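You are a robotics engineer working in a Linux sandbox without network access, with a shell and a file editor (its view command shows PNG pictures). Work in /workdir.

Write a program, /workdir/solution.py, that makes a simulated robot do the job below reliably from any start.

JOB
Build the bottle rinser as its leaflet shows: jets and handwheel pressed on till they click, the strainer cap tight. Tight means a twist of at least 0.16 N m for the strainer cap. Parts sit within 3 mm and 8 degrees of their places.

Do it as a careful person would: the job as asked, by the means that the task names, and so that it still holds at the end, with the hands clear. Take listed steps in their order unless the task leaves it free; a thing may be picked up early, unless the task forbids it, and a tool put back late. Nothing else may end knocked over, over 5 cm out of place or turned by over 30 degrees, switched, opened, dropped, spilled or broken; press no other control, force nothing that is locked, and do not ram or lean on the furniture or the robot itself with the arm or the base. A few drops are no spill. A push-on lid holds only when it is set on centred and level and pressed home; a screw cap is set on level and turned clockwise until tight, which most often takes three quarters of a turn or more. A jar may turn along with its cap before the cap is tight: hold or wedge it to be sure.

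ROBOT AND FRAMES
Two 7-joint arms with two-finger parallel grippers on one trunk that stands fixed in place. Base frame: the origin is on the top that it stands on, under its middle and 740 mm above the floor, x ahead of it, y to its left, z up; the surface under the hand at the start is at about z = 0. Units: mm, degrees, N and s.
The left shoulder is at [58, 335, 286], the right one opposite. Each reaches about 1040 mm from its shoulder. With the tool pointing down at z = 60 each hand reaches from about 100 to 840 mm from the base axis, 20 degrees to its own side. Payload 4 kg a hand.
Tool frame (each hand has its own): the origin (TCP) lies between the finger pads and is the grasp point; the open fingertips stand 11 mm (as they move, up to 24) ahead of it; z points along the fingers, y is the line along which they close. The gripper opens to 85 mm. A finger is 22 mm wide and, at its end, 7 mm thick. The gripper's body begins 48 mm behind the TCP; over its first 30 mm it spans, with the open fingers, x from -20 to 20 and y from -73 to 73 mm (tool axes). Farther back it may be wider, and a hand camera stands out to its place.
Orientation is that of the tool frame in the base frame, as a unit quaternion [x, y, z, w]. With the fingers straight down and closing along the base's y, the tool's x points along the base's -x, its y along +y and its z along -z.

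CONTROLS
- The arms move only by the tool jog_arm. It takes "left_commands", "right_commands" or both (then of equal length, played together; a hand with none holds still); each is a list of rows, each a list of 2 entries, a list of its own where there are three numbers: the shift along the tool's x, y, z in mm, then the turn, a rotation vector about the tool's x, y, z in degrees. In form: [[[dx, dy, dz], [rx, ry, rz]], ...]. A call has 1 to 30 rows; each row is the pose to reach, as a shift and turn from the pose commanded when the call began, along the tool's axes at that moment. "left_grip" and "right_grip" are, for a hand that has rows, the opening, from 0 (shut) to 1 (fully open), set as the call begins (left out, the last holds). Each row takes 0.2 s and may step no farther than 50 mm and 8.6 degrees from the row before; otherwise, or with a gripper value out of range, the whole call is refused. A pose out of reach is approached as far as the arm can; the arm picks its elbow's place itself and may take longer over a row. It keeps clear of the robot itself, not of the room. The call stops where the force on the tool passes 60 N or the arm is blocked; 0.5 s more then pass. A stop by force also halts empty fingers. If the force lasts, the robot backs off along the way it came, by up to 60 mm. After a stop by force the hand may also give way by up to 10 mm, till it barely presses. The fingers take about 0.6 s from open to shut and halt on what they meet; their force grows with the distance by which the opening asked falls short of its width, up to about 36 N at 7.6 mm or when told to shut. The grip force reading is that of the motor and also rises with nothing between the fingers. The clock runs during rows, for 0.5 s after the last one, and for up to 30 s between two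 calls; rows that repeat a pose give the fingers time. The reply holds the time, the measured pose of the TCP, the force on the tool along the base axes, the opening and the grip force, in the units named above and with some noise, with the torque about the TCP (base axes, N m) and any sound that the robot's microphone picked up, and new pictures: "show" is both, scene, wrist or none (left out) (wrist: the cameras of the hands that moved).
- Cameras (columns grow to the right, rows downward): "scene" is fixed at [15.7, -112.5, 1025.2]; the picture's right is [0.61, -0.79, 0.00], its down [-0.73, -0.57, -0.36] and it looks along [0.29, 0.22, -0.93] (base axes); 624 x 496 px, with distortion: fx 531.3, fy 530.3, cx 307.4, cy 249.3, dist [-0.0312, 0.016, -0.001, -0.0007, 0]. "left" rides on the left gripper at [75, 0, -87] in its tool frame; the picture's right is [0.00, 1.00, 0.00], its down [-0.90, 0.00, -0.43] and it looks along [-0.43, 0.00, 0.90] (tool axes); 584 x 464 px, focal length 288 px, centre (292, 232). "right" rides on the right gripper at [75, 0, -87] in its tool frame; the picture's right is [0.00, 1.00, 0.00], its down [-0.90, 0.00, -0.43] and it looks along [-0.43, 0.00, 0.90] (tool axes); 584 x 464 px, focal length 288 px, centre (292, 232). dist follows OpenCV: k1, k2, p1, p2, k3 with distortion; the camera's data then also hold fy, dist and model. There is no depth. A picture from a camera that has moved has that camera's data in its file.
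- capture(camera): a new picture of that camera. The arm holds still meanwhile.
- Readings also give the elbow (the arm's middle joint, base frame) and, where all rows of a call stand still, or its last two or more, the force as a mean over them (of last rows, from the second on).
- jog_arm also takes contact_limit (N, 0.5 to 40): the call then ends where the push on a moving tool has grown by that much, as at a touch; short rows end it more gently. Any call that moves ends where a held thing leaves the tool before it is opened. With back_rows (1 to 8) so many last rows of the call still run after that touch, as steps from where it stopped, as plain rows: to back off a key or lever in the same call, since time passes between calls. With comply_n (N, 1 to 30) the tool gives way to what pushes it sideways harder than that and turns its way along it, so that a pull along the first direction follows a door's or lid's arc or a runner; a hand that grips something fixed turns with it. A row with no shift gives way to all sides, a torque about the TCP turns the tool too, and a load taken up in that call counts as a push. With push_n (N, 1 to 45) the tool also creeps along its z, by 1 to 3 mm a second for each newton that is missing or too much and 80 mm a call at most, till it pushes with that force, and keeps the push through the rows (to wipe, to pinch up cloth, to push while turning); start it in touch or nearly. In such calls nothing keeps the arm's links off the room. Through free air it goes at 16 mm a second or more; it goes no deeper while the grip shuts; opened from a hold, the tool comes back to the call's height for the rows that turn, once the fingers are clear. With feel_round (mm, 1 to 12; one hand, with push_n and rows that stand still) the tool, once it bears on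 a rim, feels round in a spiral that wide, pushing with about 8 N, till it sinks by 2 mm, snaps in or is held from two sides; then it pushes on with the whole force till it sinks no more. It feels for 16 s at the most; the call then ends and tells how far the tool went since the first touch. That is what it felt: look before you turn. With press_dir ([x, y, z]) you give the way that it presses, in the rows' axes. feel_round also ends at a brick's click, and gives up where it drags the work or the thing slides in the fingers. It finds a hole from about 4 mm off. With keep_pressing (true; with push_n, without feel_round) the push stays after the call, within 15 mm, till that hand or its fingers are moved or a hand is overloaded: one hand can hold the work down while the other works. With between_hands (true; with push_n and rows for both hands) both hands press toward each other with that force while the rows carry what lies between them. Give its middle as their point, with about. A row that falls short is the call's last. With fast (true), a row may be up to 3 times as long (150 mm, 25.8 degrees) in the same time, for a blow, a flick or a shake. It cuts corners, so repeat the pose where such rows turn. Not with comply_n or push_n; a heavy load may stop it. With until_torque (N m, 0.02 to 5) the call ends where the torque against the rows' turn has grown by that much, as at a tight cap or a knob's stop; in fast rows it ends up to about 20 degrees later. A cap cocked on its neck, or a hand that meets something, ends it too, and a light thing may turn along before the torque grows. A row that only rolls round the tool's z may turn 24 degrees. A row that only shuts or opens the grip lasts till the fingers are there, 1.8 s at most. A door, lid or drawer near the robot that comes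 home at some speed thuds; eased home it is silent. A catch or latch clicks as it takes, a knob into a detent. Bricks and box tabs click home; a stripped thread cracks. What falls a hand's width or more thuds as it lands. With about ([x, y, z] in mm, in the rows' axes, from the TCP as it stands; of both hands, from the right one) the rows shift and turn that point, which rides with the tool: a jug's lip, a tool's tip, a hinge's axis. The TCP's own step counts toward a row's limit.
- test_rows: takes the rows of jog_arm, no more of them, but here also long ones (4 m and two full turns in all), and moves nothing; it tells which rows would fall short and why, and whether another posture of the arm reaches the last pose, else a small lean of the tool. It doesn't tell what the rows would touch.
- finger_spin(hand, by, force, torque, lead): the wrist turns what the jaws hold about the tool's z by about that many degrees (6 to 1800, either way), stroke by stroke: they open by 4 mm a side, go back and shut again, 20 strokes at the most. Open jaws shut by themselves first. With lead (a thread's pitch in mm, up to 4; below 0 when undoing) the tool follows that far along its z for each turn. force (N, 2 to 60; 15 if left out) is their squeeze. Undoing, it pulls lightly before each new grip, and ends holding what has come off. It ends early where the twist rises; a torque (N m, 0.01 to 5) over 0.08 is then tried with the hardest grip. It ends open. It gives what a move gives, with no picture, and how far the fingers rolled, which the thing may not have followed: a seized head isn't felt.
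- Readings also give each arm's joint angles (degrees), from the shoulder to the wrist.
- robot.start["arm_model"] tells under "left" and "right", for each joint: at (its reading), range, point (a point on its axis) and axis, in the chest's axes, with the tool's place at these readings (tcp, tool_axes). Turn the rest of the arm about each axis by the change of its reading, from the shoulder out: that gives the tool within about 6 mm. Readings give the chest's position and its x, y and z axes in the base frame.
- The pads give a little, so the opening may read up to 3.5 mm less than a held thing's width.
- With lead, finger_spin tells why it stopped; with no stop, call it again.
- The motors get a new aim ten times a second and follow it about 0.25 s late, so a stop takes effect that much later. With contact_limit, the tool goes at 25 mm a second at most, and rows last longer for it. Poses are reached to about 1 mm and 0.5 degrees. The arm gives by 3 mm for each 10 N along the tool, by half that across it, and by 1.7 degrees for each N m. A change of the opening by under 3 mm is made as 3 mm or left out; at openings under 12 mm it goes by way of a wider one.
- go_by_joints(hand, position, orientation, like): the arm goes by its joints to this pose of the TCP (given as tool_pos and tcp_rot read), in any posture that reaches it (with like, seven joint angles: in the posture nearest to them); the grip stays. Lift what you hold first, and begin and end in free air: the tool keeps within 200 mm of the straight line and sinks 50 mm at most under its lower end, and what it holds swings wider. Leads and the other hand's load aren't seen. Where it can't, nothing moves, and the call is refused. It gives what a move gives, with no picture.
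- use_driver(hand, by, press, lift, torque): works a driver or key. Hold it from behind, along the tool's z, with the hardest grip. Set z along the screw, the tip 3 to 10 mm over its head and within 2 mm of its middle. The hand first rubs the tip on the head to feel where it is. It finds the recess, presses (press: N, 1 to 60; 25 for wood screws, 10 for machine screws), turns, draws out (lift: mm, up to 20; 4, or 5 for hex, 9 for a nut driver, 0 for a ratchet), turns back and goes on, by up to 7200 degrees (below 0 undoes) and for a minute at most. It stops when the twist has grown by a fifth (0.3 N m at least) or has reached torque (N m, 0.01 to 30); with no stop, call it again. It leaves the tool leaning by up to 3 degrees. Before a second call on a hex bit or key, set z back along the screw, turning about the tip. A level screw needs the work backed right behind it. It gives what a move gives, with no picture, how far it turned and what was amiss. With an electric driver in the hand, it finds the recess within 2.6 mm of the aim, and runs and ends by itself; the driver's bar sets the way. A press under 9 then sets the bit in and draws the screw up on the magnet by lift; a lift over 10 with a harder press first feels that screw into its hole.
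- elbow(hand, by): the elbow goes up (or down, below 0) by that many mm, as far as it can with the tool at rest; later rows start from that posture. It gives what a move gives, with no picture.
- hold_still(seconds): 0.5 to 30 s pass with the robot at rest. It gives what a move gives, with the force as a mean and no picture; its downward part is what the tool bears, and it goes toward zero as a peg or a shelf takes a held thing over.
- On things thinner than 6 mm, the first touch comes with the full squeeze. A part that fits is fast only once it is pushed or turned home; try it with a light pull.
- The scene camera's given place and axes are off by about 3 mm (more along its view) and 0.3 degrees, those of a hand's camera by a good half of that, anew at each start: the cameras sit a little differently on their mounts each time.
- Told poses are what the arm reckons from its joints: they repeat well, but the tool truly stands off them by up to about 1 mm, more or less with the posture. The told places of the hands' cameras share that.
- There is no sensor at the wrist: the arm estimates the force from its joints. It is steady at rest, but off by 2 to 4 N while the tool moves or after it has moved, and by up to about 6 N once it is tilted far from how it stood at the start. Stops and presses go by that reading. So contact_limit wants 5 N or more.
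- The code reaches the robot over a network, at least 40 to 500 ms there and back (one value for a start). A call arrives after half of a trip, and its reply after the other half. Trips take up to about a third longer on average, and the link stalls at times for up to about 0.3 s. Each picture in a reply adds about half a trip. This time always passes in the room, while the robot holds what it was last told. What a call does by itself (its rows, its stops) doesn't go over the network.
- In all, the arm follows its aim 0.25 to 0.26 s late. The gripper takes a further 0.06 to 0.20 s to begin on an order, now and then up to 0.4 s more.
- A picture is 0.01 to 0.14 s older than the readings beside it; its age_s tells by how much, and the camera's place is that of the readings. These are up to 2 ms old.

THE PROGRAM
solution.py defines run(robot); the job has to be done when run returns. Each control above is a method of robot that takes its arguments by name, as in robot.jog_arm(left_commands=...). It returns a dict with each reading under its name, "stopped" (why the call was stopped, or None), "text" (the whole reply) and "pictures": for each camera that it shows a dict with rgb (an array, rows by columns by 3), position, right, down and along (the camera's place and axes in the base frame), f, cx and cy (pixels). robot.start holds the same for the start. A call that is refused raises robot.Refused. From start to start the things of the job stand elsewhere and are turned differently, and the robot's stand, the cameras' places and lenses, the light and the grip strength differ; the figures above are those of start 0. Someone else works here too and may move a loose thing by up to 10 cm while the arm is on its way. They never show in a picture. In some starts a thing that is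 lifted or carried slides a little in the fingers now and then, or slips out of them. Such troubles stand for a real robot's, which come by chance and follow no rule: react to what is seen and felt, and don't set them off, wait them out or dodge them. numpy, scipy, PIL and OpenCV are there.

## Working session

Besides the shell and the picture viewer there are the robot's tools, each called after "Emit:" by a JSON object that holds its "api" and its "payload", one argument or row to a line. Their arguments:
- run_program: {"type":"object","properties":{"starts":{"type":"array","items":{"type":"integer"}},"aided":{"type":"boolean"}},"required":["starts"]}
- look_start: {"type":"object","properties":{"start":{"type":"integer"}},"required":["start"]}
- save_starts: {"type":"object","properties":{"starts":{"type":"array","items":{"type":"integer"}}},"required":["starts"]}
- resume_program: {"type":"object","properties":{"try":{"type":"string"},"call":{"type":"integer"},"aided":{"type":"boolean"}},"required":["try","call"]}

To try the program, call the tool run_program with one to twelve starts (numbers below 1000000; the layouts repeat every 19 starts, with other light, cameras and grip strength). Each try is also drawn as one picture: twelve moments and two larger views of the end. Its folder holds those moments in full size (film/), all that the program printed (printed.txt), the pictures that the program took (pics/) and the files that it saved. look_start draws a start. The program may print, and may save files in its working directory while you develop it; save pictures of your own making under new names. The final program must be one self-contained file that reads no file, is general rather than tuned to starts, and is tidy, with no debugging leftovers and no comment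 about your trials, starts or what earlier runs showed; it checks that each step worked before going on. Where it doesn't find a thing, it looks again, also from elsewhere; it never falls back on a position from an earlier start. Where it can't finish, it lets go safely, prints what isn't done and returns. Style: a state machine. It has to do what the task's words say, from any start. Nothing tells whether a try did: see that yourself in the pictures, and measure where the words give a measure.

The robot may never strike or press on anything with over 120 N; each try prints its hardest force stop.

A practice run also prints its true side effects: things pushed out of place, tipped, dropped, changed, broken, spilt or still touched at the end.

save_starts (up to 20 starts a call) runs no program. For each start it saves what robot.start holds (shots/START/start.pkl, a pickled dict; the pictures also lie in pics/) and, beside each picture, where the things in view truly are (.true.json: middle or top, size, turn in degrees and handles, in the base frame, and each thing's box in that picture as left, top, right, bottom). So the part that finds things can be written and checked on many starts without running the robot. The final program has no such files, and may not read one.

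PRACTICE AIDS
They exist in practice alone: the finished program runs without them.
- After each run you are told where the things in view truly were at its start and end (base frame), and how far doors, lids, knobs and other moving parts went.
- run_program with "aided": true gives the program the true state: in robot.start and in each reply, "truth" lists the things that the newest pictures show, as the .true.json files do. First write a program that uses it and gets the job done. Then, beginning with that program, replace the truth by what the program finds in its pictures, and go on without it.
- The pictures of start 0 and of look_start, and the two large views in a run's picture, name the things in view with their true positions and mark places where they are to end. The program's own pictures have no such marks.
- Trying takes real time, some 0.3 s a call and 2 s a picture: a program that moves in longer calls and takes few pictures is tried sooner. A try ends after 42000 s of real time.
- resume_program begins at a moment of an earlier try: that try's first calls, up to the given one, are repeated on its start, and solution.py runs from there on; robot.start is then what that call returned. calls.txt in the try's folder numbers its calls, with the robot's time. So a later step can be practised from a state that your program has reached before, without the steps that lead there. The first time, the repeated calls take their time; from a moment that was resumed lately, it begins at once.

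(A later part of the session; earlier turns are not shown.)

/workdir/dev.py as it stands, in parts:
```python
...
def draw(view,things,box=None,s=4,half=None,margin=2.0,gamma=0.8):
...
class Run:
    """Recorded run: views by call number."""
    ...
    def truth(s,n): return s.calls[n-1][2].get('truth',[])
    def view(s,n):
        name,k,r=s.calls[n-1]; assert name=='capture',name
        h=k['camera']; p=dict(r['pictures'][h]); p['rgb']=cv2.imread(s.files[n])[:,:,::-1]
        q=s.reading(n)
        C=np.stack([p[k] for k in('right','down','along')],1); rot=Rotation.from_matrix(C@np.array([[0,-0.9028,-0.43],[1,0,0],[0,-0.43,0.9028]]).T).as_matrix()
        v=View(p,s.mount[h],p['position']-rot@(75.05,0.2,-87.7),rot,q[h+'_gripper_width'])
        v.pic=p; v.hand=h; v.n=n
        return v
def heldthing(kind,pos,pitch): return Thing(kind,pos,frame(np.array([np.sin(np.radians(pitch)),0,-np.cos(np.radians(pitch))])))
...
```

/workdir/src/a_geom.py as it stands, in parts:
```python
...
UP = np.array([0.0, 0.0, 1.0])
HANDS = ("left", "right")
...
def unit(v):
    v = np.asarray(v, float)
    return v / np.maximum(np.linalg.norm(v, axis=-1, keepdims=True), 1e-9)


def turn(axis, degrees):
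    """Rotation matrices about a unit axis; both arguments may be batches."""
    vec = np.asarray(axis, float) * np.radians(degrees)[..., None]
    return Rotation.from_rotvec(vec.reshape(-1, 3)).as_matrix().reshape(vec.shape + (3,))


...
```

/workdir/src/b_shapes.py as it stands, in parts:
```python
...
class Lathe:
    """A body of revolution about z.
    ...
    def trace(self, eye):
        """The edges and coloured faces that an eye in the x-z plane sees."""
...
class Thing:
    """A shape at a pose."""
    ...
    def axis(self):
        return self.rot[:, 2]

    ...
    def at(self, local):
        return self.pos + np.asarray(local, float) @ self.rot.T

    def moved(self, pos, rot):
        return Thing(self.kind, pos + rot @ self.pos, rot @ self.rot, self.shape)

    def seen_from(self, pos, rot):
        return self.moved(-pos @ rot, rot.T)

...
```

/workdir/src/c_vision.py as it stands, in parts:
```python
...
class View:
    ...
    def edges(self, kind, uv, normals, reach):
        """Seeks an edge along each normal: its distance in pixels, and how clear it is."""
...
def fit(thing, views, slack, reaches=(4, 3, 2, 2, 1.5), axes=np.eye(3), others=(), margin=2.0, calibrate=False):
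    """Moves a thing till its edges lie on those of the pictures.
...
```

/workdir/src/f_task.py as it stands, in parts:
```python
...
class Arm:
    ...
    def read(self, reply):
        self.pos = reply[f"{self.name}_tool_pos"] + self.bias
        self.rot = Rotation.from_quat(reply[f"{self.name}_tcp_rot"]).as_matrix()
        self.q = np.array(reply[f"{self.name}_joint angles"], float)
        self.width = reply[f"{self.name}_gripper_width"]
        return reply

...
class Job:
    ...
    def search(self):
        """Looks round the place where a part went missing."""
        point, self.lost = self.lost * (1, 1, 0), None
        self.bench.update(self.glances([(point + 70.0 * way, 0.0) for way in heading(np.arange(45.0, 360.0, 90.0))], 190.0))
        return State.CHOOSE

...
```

```bash
cd /workdir && for r in 012_start16; do a=$(grep "PICK.*cone" runs/$r/log.txt | head -1 | awk '{print $1}'); b=$(grep "PICK.*jet" runs/$r/log.txt | head -1 | awk '{print $1}'); B=1 W=150 ./lg $r $a $b | grep -v "update\|SURVEY\|PICK\|EXAMINE" | head -70; done
```

```text
840 part [284.8 422.7 26.6] 0.90 err [-0.2 0.7 0.6] tilt 0/0 setbacks 0 | grasp ('1.0', True, 70.0, 'lean 19', '[-6.8 -0. 33.1]') 2.8s
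849 held [-6.8 0.1 32.7] pitch 19.6 d [0.2 0.1 0. ] 0.3 score 0.60 err [0.8 0.3 1.3] tilt 0/0 0.0s
851 INSERT left cone [ 43.1 -15.2]
852 held [-6. 0.1 32.9] pitch 18.4 d [ 0.7 -0.1 0.2] 1.2 score 0.25 err [-0.5 0.8 0.6] tilt 1/0 0.4s
854 held [-5.9 0. 32.9] pitch 18.1 d [ 0.2 -0. 0. ] 0.3 score 0.35 err [-0.5 1.1 1.2] tilt 0/1 0.3s
857 held [-6.1 -0.1 32.8] pitch 18.4 d [-0.2 -0.2 -0.1] 0.3 score 0.39 err [-0.8 0.9 0.6] tilt 0/1 0.3s
863 seated [ 0.3 -0.1 0.8] tilt 1.8 score 0.36 err [0.2 0.8 1.1] tilt 2/0 0.1s
867 part [469.9 306.8 26.5] 0.75 err [-0.1 0.8 0.5] tilt 0/0 setbacks 0 | grasp ('0.5', True, 70.0, 'lean 0', '[ 0. 0. 32.8]') 0.2s
876 held [-1.2 0.3 33.2] pitch 0.8 d [-1.1 0.3 -0. ] 0.9 score 0.39 err [-0.5 0.7 0.7] tilt 1/0 0.4s
877 INSERT left cone [43.1 71. ]
878 held [-1.2 -0. 33.2] pitch -0.3 d [ 0.1 -0.4 -0. ] 1.0 score 0.49 err [-1.3 1.6 0.6] tilt 1/1 0.4s
880 held [-1.1 -0.1 33.1] pitch -0.3 d [ 0.1 -0. -0. ] 0.0 score 0.51 err [-0.8 0.9 0. ] tilt 0/1 0.4s
882 jog l {cl6} [371.4, 169.1, 82.9] F [-0.3, 1.3, 1.3] w 52.0 ['row 6: touch
883 held [-2.1 0.1 33.1] pitch 2.9 d [-1. 0.1 -0.1] 3.2 score 0.51 err [-0.6 1.4 -0. ] tilt 3/4 0.3s
889 seated [ 1. -0.2 -0.4] tilt 2.7 score 0.75 err [0.7 0.6 1.3] tilt 3/0 0.1s
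893 part [335.9 263.9 26.6] 0.89 err [-0.1 0.9 0.6] tilt 0/0 setbacks 0 | grasp ('0.6', True, 70.0, 'lean 9', '[ 3.5 0. 30.5]') 0.6s
902 held [ 3.2 0.1 31.1] pitch -10.3 d [-0.2 0.1 0. ] 0.1 score 0.49 err [-0.7 1.7 0.7] tilt 0/0 0.4s
904 INSERT left cone [-43.1 -15.2]
905 held [ 3.7 0.1 30.9] pitch -11.3 d [ 0.5 -0.1 -0.1] 1.0 score 0.37 err [-0.7 0.9 1.1] tilt 1/0 0.3s
907 held [ 5.2 -0.1 29.3] pitch -11.3 d [ 1.5 -0.2 -1.6] 0.1 score 0.39 err [0.8 0.7 1.9] tilt 0/1 0.4s
909 jog l {cl6} [285.3, 83.6, 78.9] F [0.6, -1.0, 3.6] w 50.4 ['row 6: touch
910 jog l {'push_n': 9, 'feel_round': 3} [285.3, 82.9, 75.9] F [-1.3, 3.6, 12.0] w 50.0 ['went: [0.2, -0.6, -2.7]']
911 held [ 5.1 -0.1 26.3] pitch -11.3 d [-0.1 -0. -3. ] 0.1 score 0.39 err [1.4 0.1 2.3] tilt 0/0 0.3s
913 held [ 4.5 -0. 26.4] pitch -12.6 d [-0.6 0.1 0.1] 1.3 score 0.36 err [0.2 0.8 1.7] tilt 2/0 0.4s
915 held [ 5.6 -0. 26.1] pitch -13.9 d [ 1.2 -0. -0.3] 1.3 score 0.36 err [ 1.5 -0.1 1.5] tilt 2/1 0.4s
917 jog l {cl6} [285.3, 83.8, 79.2] F [2.4, -0.7, 2.8] w 50.0 ['row 6: touch
918 jog l {'push_n': 9, 'feel_round': 3} [285.9, 82.5, 71.5] F [-0.8, 3.1, 11.7] w 50.0 ['went: [0.0, -0.6, -3.5]']
919 held [ 5.6 -0. 21.6] pitch -16.0 d [-0.1 0. -4.5] 2.1 score 0.46 err [ 1.7 -0.3 2.5] tilt 2/0 0.3s
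921 held [ 5.3 0. 21.7] pitch -15.9 d [-0.3 0. 0.1] 0.1 score 0.35 err [1.7 0.2 2.9] tilt 2/0 0.4s
923 held [ 5.5 -0.1 21.7] pitch -15.6 d [ 0.2 -0.1 -0.1] 0.4 score 0.38 err [2.2 0.4 2.3] tilt 0/2 0.3s
925 jog l {cl6} [285.8, 83.2, 73.4] F [2.1, -2.0, 0.8] w 50.0 ['row 6: touch
926 jog l {'push_n': 9, 'feel_round': 3} [286.9, 82.5, 67.9] F [-1.5, 1.7, 9.6] w 50.0 ['went: [1.0, -0.7, -3.7]']
927 held [ 0.2 -0.2 22.3] pitch -16.2 d [-5.3 -0.1 0.6] 0.6 score 0.47 err [-2.5 2.6 -0.4] tilt 1/0 0.3s
928 SET_DOWN left cone [-43.1 -15.2]
931 held [ 2.3 -0.1 20.5] pitch -17.4 d [ 2.1 0.1 -1.8] 1.1 score 0.52 err [-0.4 0.8 1.5] tilt 1/1 0.3s
944 SEARCH right cone [-43.1 71. ]
957 part [295.3 288.7 26.4] 0.93 err [0.3 0.7 0.4] tilt 0/0 setbacks 1 | grasp ('1.1', True, 70.0, 'lean 19', '[-6.8 0. 33.1]') 1.1s
966 held [-6.2 -0.2 33. ] pitch 19.3 d [ 0.2 -0.2 0. ] 1.1 score 0.68 err [0.2 0.5 0.2] tilt 1/0 0.0s
968 INSERT left cone [-43.1 -15.2]
969 held [-6.1 -0.1 33. ] pitch 19.3 d [0.2 0.1 0. ] 0.1 score 0.32 err [-0.6 0.6 1. ] tilt 0/1 0.3s
971 held [-6.3 -0. 32.9] pitch 19.7 d [-0.2 0. -0.1] 0.4 score 0.34 err [-0.3 -0. 0.9] tilt 0/1 0.3s
974 held [-6.1 -0.3 32.9] pitch 19.4 d [ 0.1 -0.3 0. ] 0.3 score 0.36 err [0.1 1. 0.4] tilt 0/1 0.3s
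980 seated [ 0.3 -1.1 0.2] tilt 2.8 score 0.58 err [0.4 0.7 1. ] tilt 3/0 0.1s
1012 SEARCH left cone [-43.1 71. ]
1051 SEARCH right cone [-43.1 71. ]
1067 SEARCH right cone [-43.1 71. ]
1079 SEARCH right cone [-43.1 71. ]
1091 SEARCH right cone [-43.1 71. ]
1132 part [450.3 471.6 24.3] 0.72 err [0.3 0.6 2.3] tilt 61/60 setbacks 0 | grasp ('3.4', True, 70.0, 'lean 10', '[15.3 -0. 30.2]') 1.4s
1142 held [16.7 -0. 30.6] pitch -50.4 d [ 0.7 -0. -0. ] 0.7 score 0.61 err [ 0.5 -0.5 2.1] tilt 62/60 0.0s
1144 INSERT left cone [-43.1 71. ]
1145 held [16.9 -0.2 30.5] pitch -50.9 d [ 0.2 -0.2 -0.1] 0.6 score 0.66 err [1.1 1. 1.2] tilt 1/2 0.0s
1147 held [16.5 -0.3 31.2] pitch -51.1 d [-0.5 -0.1 0.6] 0.2 score 0.67 err [0.1 0.9 0.7] tilt 1/2 0.0s
1150 held [16.1 -0.2 29.9] pitch -51.1 d [-0.3 0.1 -1.2] 1.4 score 0.42 err [1. 1. 1.3] tilt 1/3 0.3s
1157 seated [ 1.1 0.7 -0.8] tilt 2.2 score 0.75 err [0.8 1.3 0.8] tilt 2/0 0.1s
1162 part [320.6 -90.7 23.4] 0.65 err [0.6 0.3 1.4] tilt 95/95 setbacks 0 | grasp ('4.8', True, 31.6, 'lean 35', '[-38.1 0. 43. ]') 4.2s
```

```bash
cd /workdir && python3 - <<'E'
from dev import *
R=Run('012_start2')
seen=set()
for n in list(R.files)[:14]+list(R.files)[-3:]:
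    for t in R.truth(n):
        k=(t['name'],round(t['centre'][2]),t['tilt'])
        if k not in seen:
            seen.add(k); print({a:b for a,b in t.items() if a not in('box',)})
E
```

```text
{'name': 'cup seal', 'centre': [207.0, 289.0, 12.0], 'size': [34.0, 34.0, 9.0], 'yaw': 40.0, 'tilt': 28, 'foot_top_z': [-3.0, 27.0]}
{'name': 'neck cone', 'centre': [278.0, 299.0, 26.0], 'size': [52.0, 52.0, 28.0], 'yaw': 76.0, 'tilt': 0, 'foot_top_z': [12.0, 40.0]}
{'name': 'cup seal', 'centre': [362.0, 340.0, 17.0], 'size': [34.0, 34.0, 9.0], 'yaw': -4.0, 'tilt': 0, 'foot_top_z': [12.0, 21.0]}
{'name': 'cup seal', 'centre': [219.0, 363.0, 11.0], 'size': [34.0, 34.0, 9.0], 'yaw': 175.0, 'tilt': 26, 'foot_top_z': [-2.0, 24.0]}
{'name': 'mesh strainer', 'centre': [250.0, -267.0, 29.0], 'size': [18.0, 18.0, 34.0], 'yaw': 41.0, 'tilt': 0, 'foot_top_z': [12.0, 46.0]}
{'name': 'spray jet', 'centre': [508.0, -104.0, 10.0], 'size': [24.0, 24.0, 80.0], 'yaw': -13.0, 'tilt': 95, 'foot_top_z': [-8.0, 27.0]}
{'name': 'spray jet', 'centre': [362.0, -310.0, 22.0], 'size': [24.0, 24.0, 80.0], 'yaw': 141.0, 'tilt': 95, 'foot_top_z': [2.0, 41.0]}
{'name': 'spray jet', 'centre': [377.0, -357.0, 17.0], 'size': [24.0, 24.0, 80.0], 'yaw': -56.0, 'tilt': 107, 'foot_top_z': [-8.0, 42.0]}
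{'name': 'strainer cap', 'centre': [437.0, -330.0, 26.0], 'size': [35.0, 35.0, 28.0], 'yaw': -136.0, 'tilt': 0, 'foot_top_z': [12.0, 40.0]}
{'name': 'valve handwheel', 'centre': [276.0, -346.0, 23.0], 'size': [36.0, 36.0, 22.0], 'yaw': 111.0, 'tilt': 0, 'foot_top_z': [12.0, 34.0]}Traceback (most recent call last):
  File "<stdin>", line 6, in <module>
KeyError: 'tilt'
```

```bash
cd /workdir && cat > tmp/elib.py <<'E'
from dev import *
RUNS=('012_start1','012_start7','012_start16','012_start2')
def events(run,pat):
    return [(int(l.split()[0]),l) for l in open(f'runs/{run}/log.txt') if re.search(pat,l)]
def helds(run,kind):
    """(n,state,held thing,score,prior-change)"""
    out=[];st=None;k=None
    for l in open(f'runs/{run}/log.txt'):
        w=l.split()
        if len(w)>4 and w[2].isupper() and w[3] in HANDS: st=w[2];k=w[4]
        m=re.search(r'held \[(.*?)\] pitch (\S+) d \[(.*?)\] (\S+) score (\S+)',l)
        if m and k==kind: out.append((int(w[0]),st,heldthing(kind,np.array(m[1].split(),float),float(m[2])),float(m[5]),float(m[2])))
    return out
E
python3 - <<'E'
exec(open('tmp/elib.py').read())
ims=[]
for run in RUNS:
    print(run,[(n,st[0],round(p),s) for n,st,h,s,p in helds(run,'seal')])
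E
```

```text
012_start1 [(172, 'P', 0, 0.76), (175, 'I', 0, 0.67), (177, 'I', 0, 0.68), (180, 'I', 0, 0.72), (212, 'P', 20, 0.95), (215, 'I', 20, 0.89), (217, 'I', 20, 0.89), (220, 'I', 20, 0.88), (252, 'P', -10, 0.63), (255, 'I', -10, 0.51), (257, 'I', -10, 0.54), (260, 'I', -10, 0.57), (280, 'P', 40, 0.9), (283, 'S', 40, 0.94), (315, 'P', 20, 0.94), (317, 'S', 20, 0.92), (336, 'P', -32, 0.66), (339, 'I', -32, 0.65), (341, 'I', -32, 0.66), (344, 'I', -32, 0.53), (346, 'I', -32, 0.42), (348, 'I', -32, 0.43), (351, 'I', -32, 0.47), (401, 'P', 10, 0.82), (403, 'S', 10, 0.82), (421, 'P', 10, 0.29), (423, 'I', 10, 0.0), (458, 'P', -23, 0.21), (461, 'I', -23, 0.0), (483, 'P', -7, 0.1), (505, 'P', 0, 0.25), (507, 'I', 0, 0.0), (529, 'P', -10, 0.59), (531, 'I', -10, 0.53), (533, 'I', -10, 0.59), (536, 'I', -10, 0.65), (581, 'P', -10, 0.55), (583, 'I', -10, 0.55), (585, 'I', -10, 0.54), (588, 'I', -10, 0.69), (590, 'I', -10, 0.58), (592, 'I', -10, 0.68), (595, 'I', -10, 0.68), (627, 'P', -10, 0.72), (630, 'I', -10, 0.68), (632, 'I', -10, 0.72), (635, 'I', -10, 0.74), (680, 'P', 0, 0.27), (683, 'I', -11, 0.02), (801, 'P', 0, 0.23), (804, 'I', -26, 0.08), (881, 'P', 0, 0.2), (884, 'I', -32, 0.03), (933, 'P', 0, 0.22), (936, 'I', -12, 0.03)]
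012_start7 [(236, 'P', 0, 0.68), (239, 'I', 0, 0.57), (241, 'I', 0, 0.63), (244, 'I', 0, 0.68), (287, 'P', 20, 0.94), (290, 'I', 20, 0.85), (292, 'I', 20, 0.87), (295, 'I', 20, 0.85), (328, 'P', 70, 0.64), (330, 'I', 70, 0.75), (332, 'I', 70, 0.75), (335, 'I', 70, 0.78), (355, 'P', 30, 0.94), (358, 'S', 30, 0.98), (375, 'P', 10, 0.79), (377, 'I', 10, 0.8), (379, 'I', 10, 0.8), (382, 'I', 10, 0.81), (401, 'P', 10, 0.83), (404, 'S', 10, 0.82), (436, 'P', 20, 0.96), (439, 'S', 20, 0.95), (470, 'P', 10, 0.8), (472, 'S', 10, 0.82), (503, 'P', -10, 0.75), (506, 'S', -10, 0.72), (525, 'P', -14, 0.28), (528, 'I', -14, 0.0), (551, 'P', -7, 0.13), (573, 'P', 10, 0.64), (575, 'I', 10, 0.57), (577, 'I', 10, 0.63), (580, 'I', 10, 0.64), (599, 'P', -28, 0.1), (621, 'P', -8, 0.13), (643, 'P', 13, 0.86), (645, 'I', 13, 0.81), (647, 'I', 13, 0.78), (650, 'I', 13, 0.78), (669, 'P', 0, 0.18), (691, 'P', 0, 0.15), (713, 'P', -7, 0.14), (735, 'P', 30, 0.95), (738, 'I', 30, 0.92), (740, 'I', 30, 0.93), (743, 'I', 30, 0.94), (773, 'P', 0, 0.14), (795, 'P', -10, 0.73), (797, 'I', -10, 0.58), (799, 'I', -10, 0.45), (802, 'I', -10, 0.61), (854, 'P', 16, 0.76), (856, 'I', 16, 0.7), (858, 'I', 16, 0.73), (861, 'I', 16, 0.82), (913, 'P', 0, 0.19), (935, 'P', 0, 0.18)]
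012_start16 [(177, 'P', 0, 0.7), (179, 'I', 0, 0.58), (181, 'I', 0, 0.6), (184, 'I', 0, 0.68), (215, 'P', 20, 0.9), (217, 'I', 20, 0.89), (219, 'I', 20, 0.9), (222, 'I', 20, 0.9), (254, 'P', -20, 0.64), (257, 'I', -20, 0.55), (259, 'I', -20, 0.6), (262, 'I', -9, 0.73), (264, 'I', -39, 0.02), (300, 'P', 40, 0.94), (303, 'S', 40, 0.94), (333, 'P', 20, 0.93), (336, 'S', 20, 0.95), (354, 'P', -44, 0.04), (418, 'P', 0, 0.72), (421, 'I', 0, 0.51), (423, 'I', 0, 0.51), (426, 'I', 0, 0.4), (428, 'I', 0, 0.39), (430, 'I', 0, 0.36), (433, 'I', 27, 0.73), (456, 'P', 10, 0.55), (458, 'I', 10, 0.49), (460, 'I', 10, 0.49), (463, 'I', 10, 0.59), (482, 'P', 10, 0.29), (484, 'I', 10, 0.24), (486, 'I', 10, 0.33), (489, 'I', 10, 0.37), (510, 'P', 0, 0.51), (512, 'I', 0, 0.53), (514, 'I', 0, 0.53), (517, 'I', 0, 0.7), (537, 'P', 10, 0.76), (539, 'I', 10, 0.46), (541, 'I', 10, 0.56), (544, 'I', 10, 0.49), (546, 'I', 34, 0.43), (548, 'I', 34, 0.47), (550, 'I', 34, 0.43), (553, 'I', 34, 0.44), (572, 'P', -33, 0.47), (575, 'I', -33, 0.69), (577, 'I', -33, 0.47), (580, 'I', -3, 0.16), (631, 'P', 30, 0.78), (634, 'S', 30, 0.97), (651, 'P', 10, 0.8), (654, 'I', 10, 0.5), (656, 'I', 10, 0.64), (659, 'I', 10, 0.46), (680, 'P', 18, 0.8), (682, 'I', 18, 0.89), (684, 'I', 18, 0.86), (687, 'I', 18, 0.84), (722, 'P', -21, 0.25), (725, 'I', -21, 0.0), (760, 'P', 21, 0.71), (763, 'I', 21, 0.79), (765, 'I', 21, 0.79), (768, 'I', 21, 0.85), (788, 'P', 0, 0.14), (811, 'P', 31, 0.92), (814, 'I', 31, 0.88), (816, 'I', 31, 0.9), (819, 'I', 31, 0.94)]
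012_start2 [(189, 'P', 0, 0.76), (192, 'I', 0, 0.66), (194, 'I', 0, 0.67), (197, 'I', 0, 0.68), (228, 'P', 0, 0.67), (231, 'I', 0, 0.64), (233, 'I', 0, 0.67), (236, 'I', 0, 0.69), (268, 'P', 60, 0.81), (275, 'I', 60, 0.72), (277, 'I', 60, 0.7), (280, 'I', 60, 0.75), (312, 'P', 30, 0.88), (314, 'I', 30, 0.87), (316, 'I', 30, 0.86), (319, 'I', 30, 0.85), (338, 'P', 0, 0.16), (360, 'P', -32, 0.45), (363, 'I', -32, 0.48), (365, 'I', -32, 0.44), (368, 'I', -32, 0.45), (388, 'P', 10, 0.56), (390, 'I', 10, 0.52), (392, 'I', 10, 0.54), (395, 'I', 10, 0.73)]
```

```bash
cd /workdir && python3 - <<'E'
exec(open('tmp/elib.py').read())
ims=[]
for run,ns in (('012_start1',(177,217,257)),('012_start2',(194,316,277))):
    R=Run(run)
    for n,st,h,s,p in helds(run,'seal'):
        if n in ns:
            v=R.view(n); ims.append(draw(v,[h.moved(v.tool_pos,v.tool_rot)],s=5,half=52,gamma=0.6,margin=1))
cv2.imwrite('tmp/g1.png',np.vstack([np.hstack(ims[:3]),np.hstack(ims[3:6])]))
E
```

```text
(no output)
```

View /workdir/tmp/g1.png

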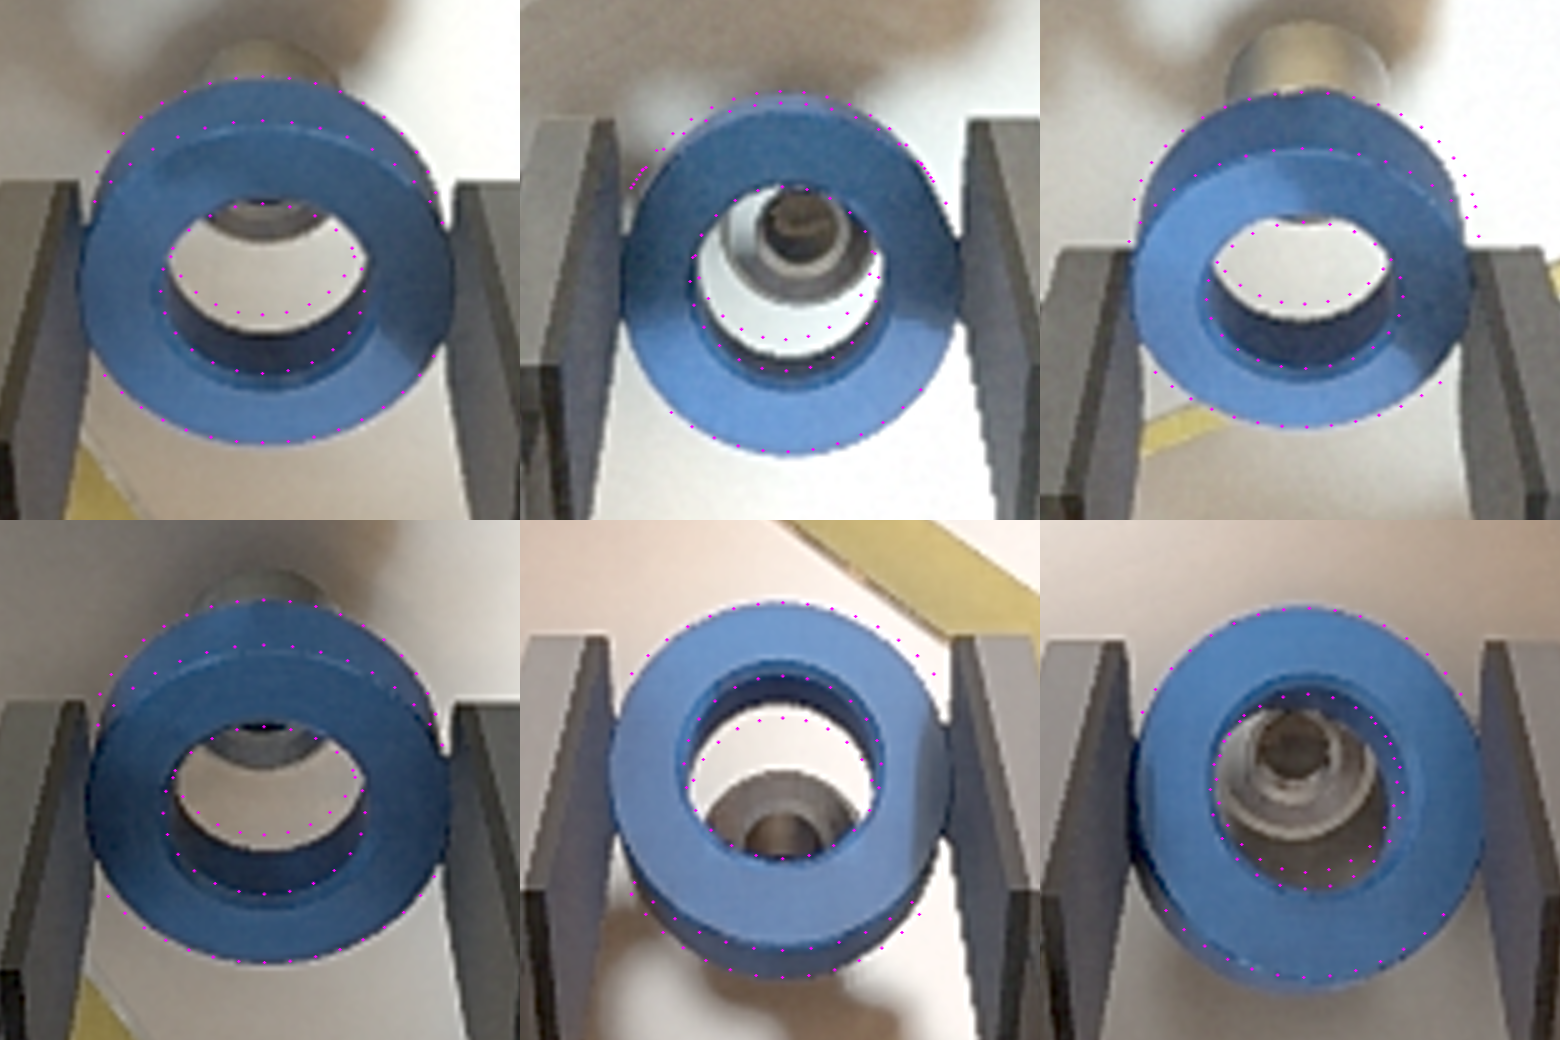

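```bash
cd /workdir && cat > tmp/s3.py <<'E'
exec(open('tmp/elib.py').read())
data=[]
for run,ns in (('012_start1',(172,177,212,217,252,257,315,529,533)),('012_start2',(189,194,228,233,312,316,268)),('012_start7',(236,241,287,292,355,375,379,436,735,740)),('012_start16',(177,181,215,219,254,300,333,811,816))):
    R=Run(run)
    for n,st,h,s,p in helds(run,'seal'):
        if n in ns:
            v=R.view(n); data.append((v,h.moved(v.tool_pos,v.tool_rot),p))
def rings(P):
    rb,zl,zh,ro,zt,rlo,zb=P
    return [(rb,zl),(rb,zh),(ro,zt),(rlo,zb)]
def shape(P):
    rb,zl,zh,ro,zt,rlo,zb=P
    return Lathe([(rb,zl,0.7,"blue"),(rb+1,0,0,"blue"),(rlo-0.6,0,0,"blue"),(rlo,zb,1,"blue"),(ro,zt,1,"blue"),(ro-0.6,9,0,"blue"),(rb+1,9,0,"blue"),(rb,zh,0.7,"blue")])
def resid(P,show=False):
    S=shape(P); out=[]
    for v,t,p in data:
        t=fit(Thing('seal',t.pos,t.rot,S),[v],(2,2,2,3,3,3),(3,2,2,1.5,1.5),margin=1.0)
        pts,uv,nn,w,_=v.trace(t,margin=1.0); off,cl=v.edges('seal',uv,nn,2.5)
        out.append(np.average(cl/(1+(off/0.5)**2),weights=w))
        if show:
            h=t.seen_from(v.tool_pos,v.tool_rot); print(p,'->',round(np.degrees(np.arctan2(h.axis[0],-h.axis[2])),1),round(np.degrees(np.arcsin(h.axis[1])),1),h.centre,round(out[-1],2))
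    return np.mean(out)
P=np.array([9.1,2.0,7.6,17.0,8.5,16.9,0.6])
best=resid(P); print(best)
for step in (0.4,0.2,0.1):
  for rep in range(2):
    for i in range(7):
        for sg in (1,-1):
            Q=P.copy(); Q[i]+=sg*step
            if Q[4]>8.95 or Q[6]<0.05 or i==3: continue
            r=resid(Q)
            if r>best: best,P=r,Q; break
  print(step,P,best)
resid(P,True)
E
time python3 - < tmp/s3.py
```

```text
0.5051318991988116
0.4 [ 9.5  1.6  8.4 17.   8.5 16.5  0.2] 0.5318885504258212
0.2 [ 9.5  1.6  8.6 17.   8.5 16.5  0.2] 0.5355967652152925
0.1 [ 9.4  1.7  8.7 17.   8.4 16.5  0.2] 0.5408190771362661
-0.2 -> 2.8 0.3 [ 0.43  0.   20.74] 0.58
-0.3 -> 1.7 0.2 [ 0.6  -0.03 20.69] 0.62
20.2 -> 21.3 0.3 [-8.3  -0.04 22.25] 0.51
20.2 -> 21.5 -0.6 [-9.53  0.15 23.55] 0.62
-9.9 -> -8.9 0.3 [ 6.73  0.57 22.7 ] 0.44
-9.9 -> -8.5 0.2 [ 7.    0.42 22.62] 0.43
20.0 -> 21.4 0.2 [-7.67 -0.08 22.65] 0.51
-10.0 -> -11.3 -0.0 [-0.17 -0.15 19.64] 0.67
-10.0 -> -11.3 0.2 [-0.14 -0.07 19.46] 0.71
0.2 -> 2.8 0.7 [-0.62  0.12 21.64] 0.61
0.2 -> 1.9 -0.5 [-0.22 -0.15 22.08] 0.53
-0.1 -> 3.3 -0.1 [-0.36  0.29 22.98] 0.55
-0.2 -> 1.1 0.4 [ 0.4   0.21 21.74] 0.55
59.8 -> 59.1 -1.1 [-4.96 -0.15 20.14] 0.48
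30.0 -> 30.4 0.4 [-6.83  0.43 23.28] 0.43
30.0 -> 30.7 -0.5 [-7.2   0.6  23.49] 0.4
0.1 -> 3.6 0.0 [-1.5  -0.1  22.05] 0.56
0.1 -> 1.9 0.8 [-1.46 -0.02 22.07] 0.56
19.9 -> 21.6 0.1 [-8.28 -0.1  21.45] 0.51
19.9 -> 22.0 0.0 [-9.17  0.06 22.3 ] 0.65
29.7 -> 30.2 0.4 [-7.78  0.05 22.41] 0.65
10.2 -> 10.8 -0.3 [-0.15 -0.08 21.43] 0.52
10.2 -> 9.7 -0.2 [-0.11 -0.11 21.22] 0.44
20.2 -> 21.8 -0.2 [-7.17 -0.12 22.03] 0.53
30.5 -> 29.9 -1.0 [-1.28  0.22 25.99] 0.6
30.5 -> 30.6 1.2 [-1.67  0.12 26.07] 0.53
-0.1 -> 2.5 0.4 [-1.57  0.36 21.92] 0.57
-0.1 -> 1.5 0.2 [-1.38  0.1  21.89] 0.52
19.8 -> 21.7 -0.3 [-7.79  0.02 21.46] 0.53
19.8 -> 20.9 0.2 [-8.42  0.13 22.13] 0.52
-20.2 -> -17.9 0.1 [ 3.66  0.11 24.11] 0.63
40.0 -> 39.3 -0.1 [ 1.84  0.16 22.4 ] 0.55
19.7 -> 20.6 -0.4 [-7.77  0.03 22.25] 0.45
31.3 -> 30.9 -0.1 [-2.22  0.18 21.75] 0.48
31.3 -> 30.7 -0.4 [-3.04  0.43 22.58] 0.47
real	0m16.667s
user	0m14.945s
sys	0m0.302s
```

```bash
cd /workdir && cat > tmp/s4.py <<'E'
exec(open('tmp/elib.py').read())
def shape(rb,zl,zh,ro,zt,rlo,zb):
    return Lathe([(rb,zl,0.5,"blue"),(rb+1,0,0,"blue"),(rlo-0.6,0,0,"blue"),(rlo,zb,1,"blue"),(ro,zt,1,"blue"),(ro-0.6,9,0,"blue"),(rb+1,9,0,"blue"),(rb,zh,0.5,"blue")])
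S2=shape(9.4,1.5,8.2,17,8.5,16.6,0.4)
for run in RUNS:
    R=Run(run); H=helds(run,'seal')
    bases=[(n,re.search(r'base True \[(.*?)\] yaw (\S+)',l)) for n,l in events(run,'base True')]
    ins=events(run,'INSERT .* seal'); parts=events(run,r' part \[')
    for n0,l in ins:
        place=np.array(re.search(r'\[(.*?)\]',l)[1].split(),float)
        hs=[h for h in H if h[0]>n0][:2]
        if len(hs)<2 or hs[1][3]<0.45 or hs[1][0]>n0+3: continue
        pl=[l for m,l in parts if m<n0][-1]; tilt=re.search(r'tilt (\S+)',pl)[1]
        n,st,h,s,p=hs[1]; v=R.view(n)
        m=[m for k,m in bases if k==hs[0][0]][0]; b=Thing('base',np.array(m[1].split(),float),turn(UP,float(m[2])))
        T=R.truth(n); t=h.moved(v.tool_pos,v.tool_rot)
        ts=min([x for x in T if x['name']=='cup seal'],key=lambda x:np.linalg.norm(t.centre-x['centre']))
        tb=[x for x in T if x['name']=='rinser base']
        if not tb: continue
        boss_true=np.r_[tb[0]['centre'][0]-11,tb[0]['centre'][1],38]+turn(UP,tb[0].get('yaw',0))@np.r_[place,0]
        boss=b.at((*place,0)); hd=unit(v.tool_rot[:,0]*(1,1,0)); ax=np.stack([hd,np.cross(UP,hd),UP],1)
        down=unit(-v.tool_rot[2]*(1,0,1)); ways=np.stack([np.cross((0,1.,0),down),(0,1.,0),down],1)
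        t2=fit(Thing('seal',t.pos,t.rot,S2),[v],(2,.5,.15,.7,.2,.7),(4,3,2,2,1.5),v.tool_rot@ways,margin=1.0)
        print(run[4:],n,v.hand[0],'p%4.0f'%p,tilt,'seal',(t.centre-ts['centre'])@ax,'new',(t2.centre-ts['centre'])@ax,'boss',(boss-boss_true)@ax,'rel %.1f %.1f'%(((t.centre-ts['centre'])-(boss-boss_true))@hd,((t2.centre-ts['centre'])-(boss-boss_true))@hd),'tilt',ts['tilt'])
print(tb)
E
python3 - < tmp/s4.py | sed 's/  */ /g'
```

```text
start1 177 r p -0 0/0 seal [0.21 0.25 0.1 ] new [-0.14 -0. 0.11] boss [-78.25 86.43 0.8 ] rel 78.5 78.1 tilt 0
start1 217 l p 20 0/0 seal [-1.04 1.22 0.23] new [-1.75 0.85 0.22] boss [36.32 53.23 1.7 ] rel -37.4 -38.1 tilt 0
start1 257 l p -10 0/0 seal [-1.56 -0.51 -0.33] new [-1.82 -0.6 -0.32] boss [ 2.77 -64.55 0.8 ] rel -4.3 -4.6 tilt 0
start1 341 l p -32 9/27 seal [-2.01 0.55 -0.24] new [-2.4 0.52 -0.24] boss [-62.87 -14.11 0.9 ] rel 60.9 60.5 tilt 6
start1 533 r p -10 24/23 seal [0.84 0.31 1.16] new [ 0.92 -0.01 1.14] boss [-112.68 -30.62 0. ] rel 113.5 113.6 tilt 3
start1 585 r p -10 7/2 seal [4.36 0.33 4.89] new [4.21 0.02 4.9 ] boss [-111.52 -32.14 0.4 ] rel 115.9 115.7 tilt 7
start1 632 l p -10 0/0 seal [ 0.01 -0.67 -0.05] new [-0.49 -0.95 -0.03] boss [59.29 25.6 0.2 ] rel -59.3 -59.8 tilt 0
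start7 241 r p 0 0/0 seal [0.23 0.38 0.24] new [-0.4 0.38 0.24] boss [-24.07 114.4 0.9 ] rel 24.3 23.7 tilt 0
start7 292 l p 20 0/0 seal [-2.45 -0.31 0.1 ] new [-2.13 -0.7 0.09] boss [58.13 25.33 1. ] rel -60.6 -60.3 tilt 0
start7 332 l p 70 38/38 seal [-1.35 0.46 1.52] new [-0.72 -0.03 1.51] boss [64.86 -8.24 0.1 ] rel -66.2 -65.6 tilt 0
start7 379 l p 10 0/1 seal [1.44 1.86 3.09] new [1.38 1.39 3.1 ] boss [ 7.82 65.78 2.4 ] rel -6.4 -6.4 tilt 1
start7 577 l p 10 9/28 seal [-0.36 0.07 2.84] new [-0.07 -0.1 2.84] boss [ 2.03 -65.26 0.5 ] rel -2.4 -2.1 tilt 18
start7 647 l p 13 0/13 seal [-1.71 0.5 -2.91] new [-1.96 0.11 -2.9 ] boss [-30.74 -58.13 1.1 ] rel 29.0 28.8 tilt 6
start7 740 l p 30 0/12 seal [-1.49 1.12 -2.39] new [-1.42 0.75 -2.39] boss [-66.1 8.59 1.4 ] rel 64.6 64.7 tilt 12
start7 799 l p -10 0/0 seal [-1.84 -0.14 0.77] new [-1.78 -0.44 0.79] boss [ 2.38 -65.07 1.2 ] rel -4.2 -4.2 tilt 0
start7 858 l p 16 0/0 seal [-1.73 -0.49 -0.53] new [-1.49 -0.66 -0.54] boss [-30.54 -58.49 1. ] rel 28.8 29.0 tilt 4
start16 181 l p -0 0/0 seal [0.51 0.72 1.13] new [-0.24 0.91 1.13] boss [37.69 52.91 1.2 ] rel -37.2 -37.9 tilt 0
start16 219 l p 20 0/0 seal [ 0.08 0.22 -0.1 ] new [-0.42 0.14 -0.11] boss [117.4 4.87 2.1 ] rel -117.3 -117.8 tilt 0
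start16 259 l p -20 0/0 seal [-1.44 0.35 0.34] new [-1.88 0.45 0.36] boss [ 4.23 -63.9 1.3 ] rel -5.7 -6.1 tilt 0
start16 423 l p -0 0/0 seal [-1.64 -0.41 -2.49] new [-2.45 -0.56 -2.48] boss [17.7 61.24 0.3 ] rel -19.3 -20.2 tilt 0
start16 460 l p 10 15/14 seal [ 0.08 -0.26 0.58] new [-0.3 -0.34 0.58] boss [ 6.21 63.53 0.8 ] rel -6.1 -6.5 tilt 6
start16 514 r p 0 17/28 seal [0.43 0.47 2.45] new [0.92 0.63 2.45] boss [-82.43 -82.45 -1.4 ] rel 82.9 83.4 tilt 10
start16 541 l p 10 0/1 seal [0.94 1.57 0.98] new [0.74 1.41 0.99] boss [-29.41 -57.28 0.6 ] rel 30.4 30.2 tilt 3
start16 577 l p -33 0/36 seal [-1.49 0.91 -0.09] new [-2.24 1.1 -0.08] boss [63.87 -8.05 1.6 ] rel -65.4 -66.1 tilt 6
start16 656 l p 10 0/180 seal [-0.13 0.64 -0.49] new [ 0.08 0.65 -0.5 ] boss [-19.18 -61.74 0.4 ] rel 19.1 19.3 tilt 173
start16 684 r p 18 18/154 seal [-0.49 0.3 -0.18] new [-0.71 0.25 -0.17] boss [-107.08 49.29 0.8 ] rel 106.6 106.4 tilt 169
start16 765 l p 21 20/34 seal [ 0.38 -0.28 -0.17] new [ 0.4 -0.41 -0.17] boss [52.66 35.46 0.1 ] rel -52.3 -52.3 tilt 21
start16 816 l p 31 5/20 seal [-0.4 0.64 -3.8 ] new [-0.71 0.45 -3.81] boss [-53.79 -35.22 0.9 ] rel 53.4 53.1 tilt 14
start2 194 r p 0 0/0 seal [0.34 0.12 0.97] new [ 0.04 -0.05 0.96] boss [-78.4 85.25 1.3 ] rel 78.7 78.4 tilt 0
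start2 233 l p -0 0/0 seal [1.13 0.81 0.31] new [0.49 0.92 0.31] boss [37.82 51.68 0.1 ] rel -36.7 -37.3 tilt 0
start2 277 l p 60 28/28 seal [-0.16 -0.8 -0.14] new [-0.11 -0.89 -0.14] boss [60. 25.19 0.2 ] rel -60.2 -60.1 tilt 0
start2 316 l p 30 0/25 seal [ 0.33 -0.74 -5.14] new [ 0.14 -0.95 -5.15] boss [115.63 8.42 -0.3 ] rel -115.3 -115.5 tilt 24
start2 392 l p 10 7/16 seal [ 1.45 -0.47 1.81] new [ 1.07 -0.3 1.81] boss [-112.79 30.47 1.2 ] rel 114.2 113.9 tilt 9
[{'name': 'rinser base', 'centre': [338.0, 0.0, 36.0], 'size': [226.0, 186.0, 48.0], 'yaw': -90.0, 'tilt': 0, 'foot_top_z': [12.0, 60.0]}]
```

```bash
cd /workdir && sed -i "s/turn(UP,tb\[0\].get('yaw',0))/turn(UP,tb[0].get('yaw',0)+90)/; s/,tilt,'seal',(t.centre-ts\['centre'\])@ax,'new',(t2.centre-ts\['centre'\])@ax,'boss',(boss-boss_true)@ax,/,'seal',(t.centre-ts['centre']).round(1)@ax,'boss',((boss-boss_true)@ax).round(1),/; s/if len(hs)<2 or/if len(hs)<2 or not re.search('tilt 0.0',[l for m,l in parts if m<n0][-1]) or/" tmp/s4.py && python3 - < tmp/s4.py | sed 's/  */ /g' | cut -c1-120
```

```text
start1 177 r p -0 seal [0.22 0.23 0.1 ] boss [ 0.4 -0.8 0.8] rel -0.2 -0.5 tilt 0
start1 217 l p 20 seal [-1.03 1.26 0.2 ] boss [-1.5 0.8 1.7] rel 0.4 -0.3 tilt 0
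start1 257 l p -10 seal [-1.55 -0.5 -0.3 ] boss [-0.4 -0. 0.8] rel -1.1 -1.4 tilt 0
start1 632 l p -10 seal [-0.03 -0.64 0. ] boss [ 0.1 -0.4 0.2] rel -0.1 -0.6 tilt 0
start7 241 r p 0 seal [0.21 0.39 0.2 ] boss [ 0.5 -0.5 0.9] rel -0.2 -0.9 tilt 0
start7 292 l p 20 seal [-2.41 -0.34 0.1 ] boss [-0.9 -1. 1. ] rel -1.6 -1.3 tilt 0
start7 799 l p -10 seal [-1.88 -0.11 0.8 ] boss [-0.9 -0.5 1.2] rel -0.9 -0.9 tilt 0
start7 858 l p 16 seal [-1.71 -0.45 -0.5 ] boss [-1.1 -1. 1. ] rel -0.6 -0.4 tilt 4
start16 181 l p -0 seal [0.51 0.73 1.1 ] boss [-0.3 0.6 1.2] rel 0.9 0.1 tilt 0
start16 219 l p 20 seal [ 0.04 0.2 -0.1 ] boss [0. 0.5 2.1] rel 0.1 -0.4 tilt 0
start16 259 l p -20 seal [-1.44 0.35 0.3 ] boss [1. 0.7 1.3] rel -2.4 -2.8 tilt 0
start16 423 l p -0 seal [-1.65 -0.45 -2.5 ] boss [-1.3 -0.5 0.3] rel -0.3 -1.1 tilt 0
start2 194 r p 0 seal [0.4 0.1 1. ] boss [ 0.7 -1.6 1.3] rel -0.4 -0.7 tilt 0
start2 233 l p -0 seal [1.14 0.84 0.3 ] boss [-0.2 -0.6 0.1] rel 1.3 0.7 tilt 0
[{'name': 'rinser base', 'centre': [338.0, 0.0, 36.0], 'size': [226.0, 186.0, 48.0], 'yaw': -90.0, 'tilt': 0, 'foot_top_
```

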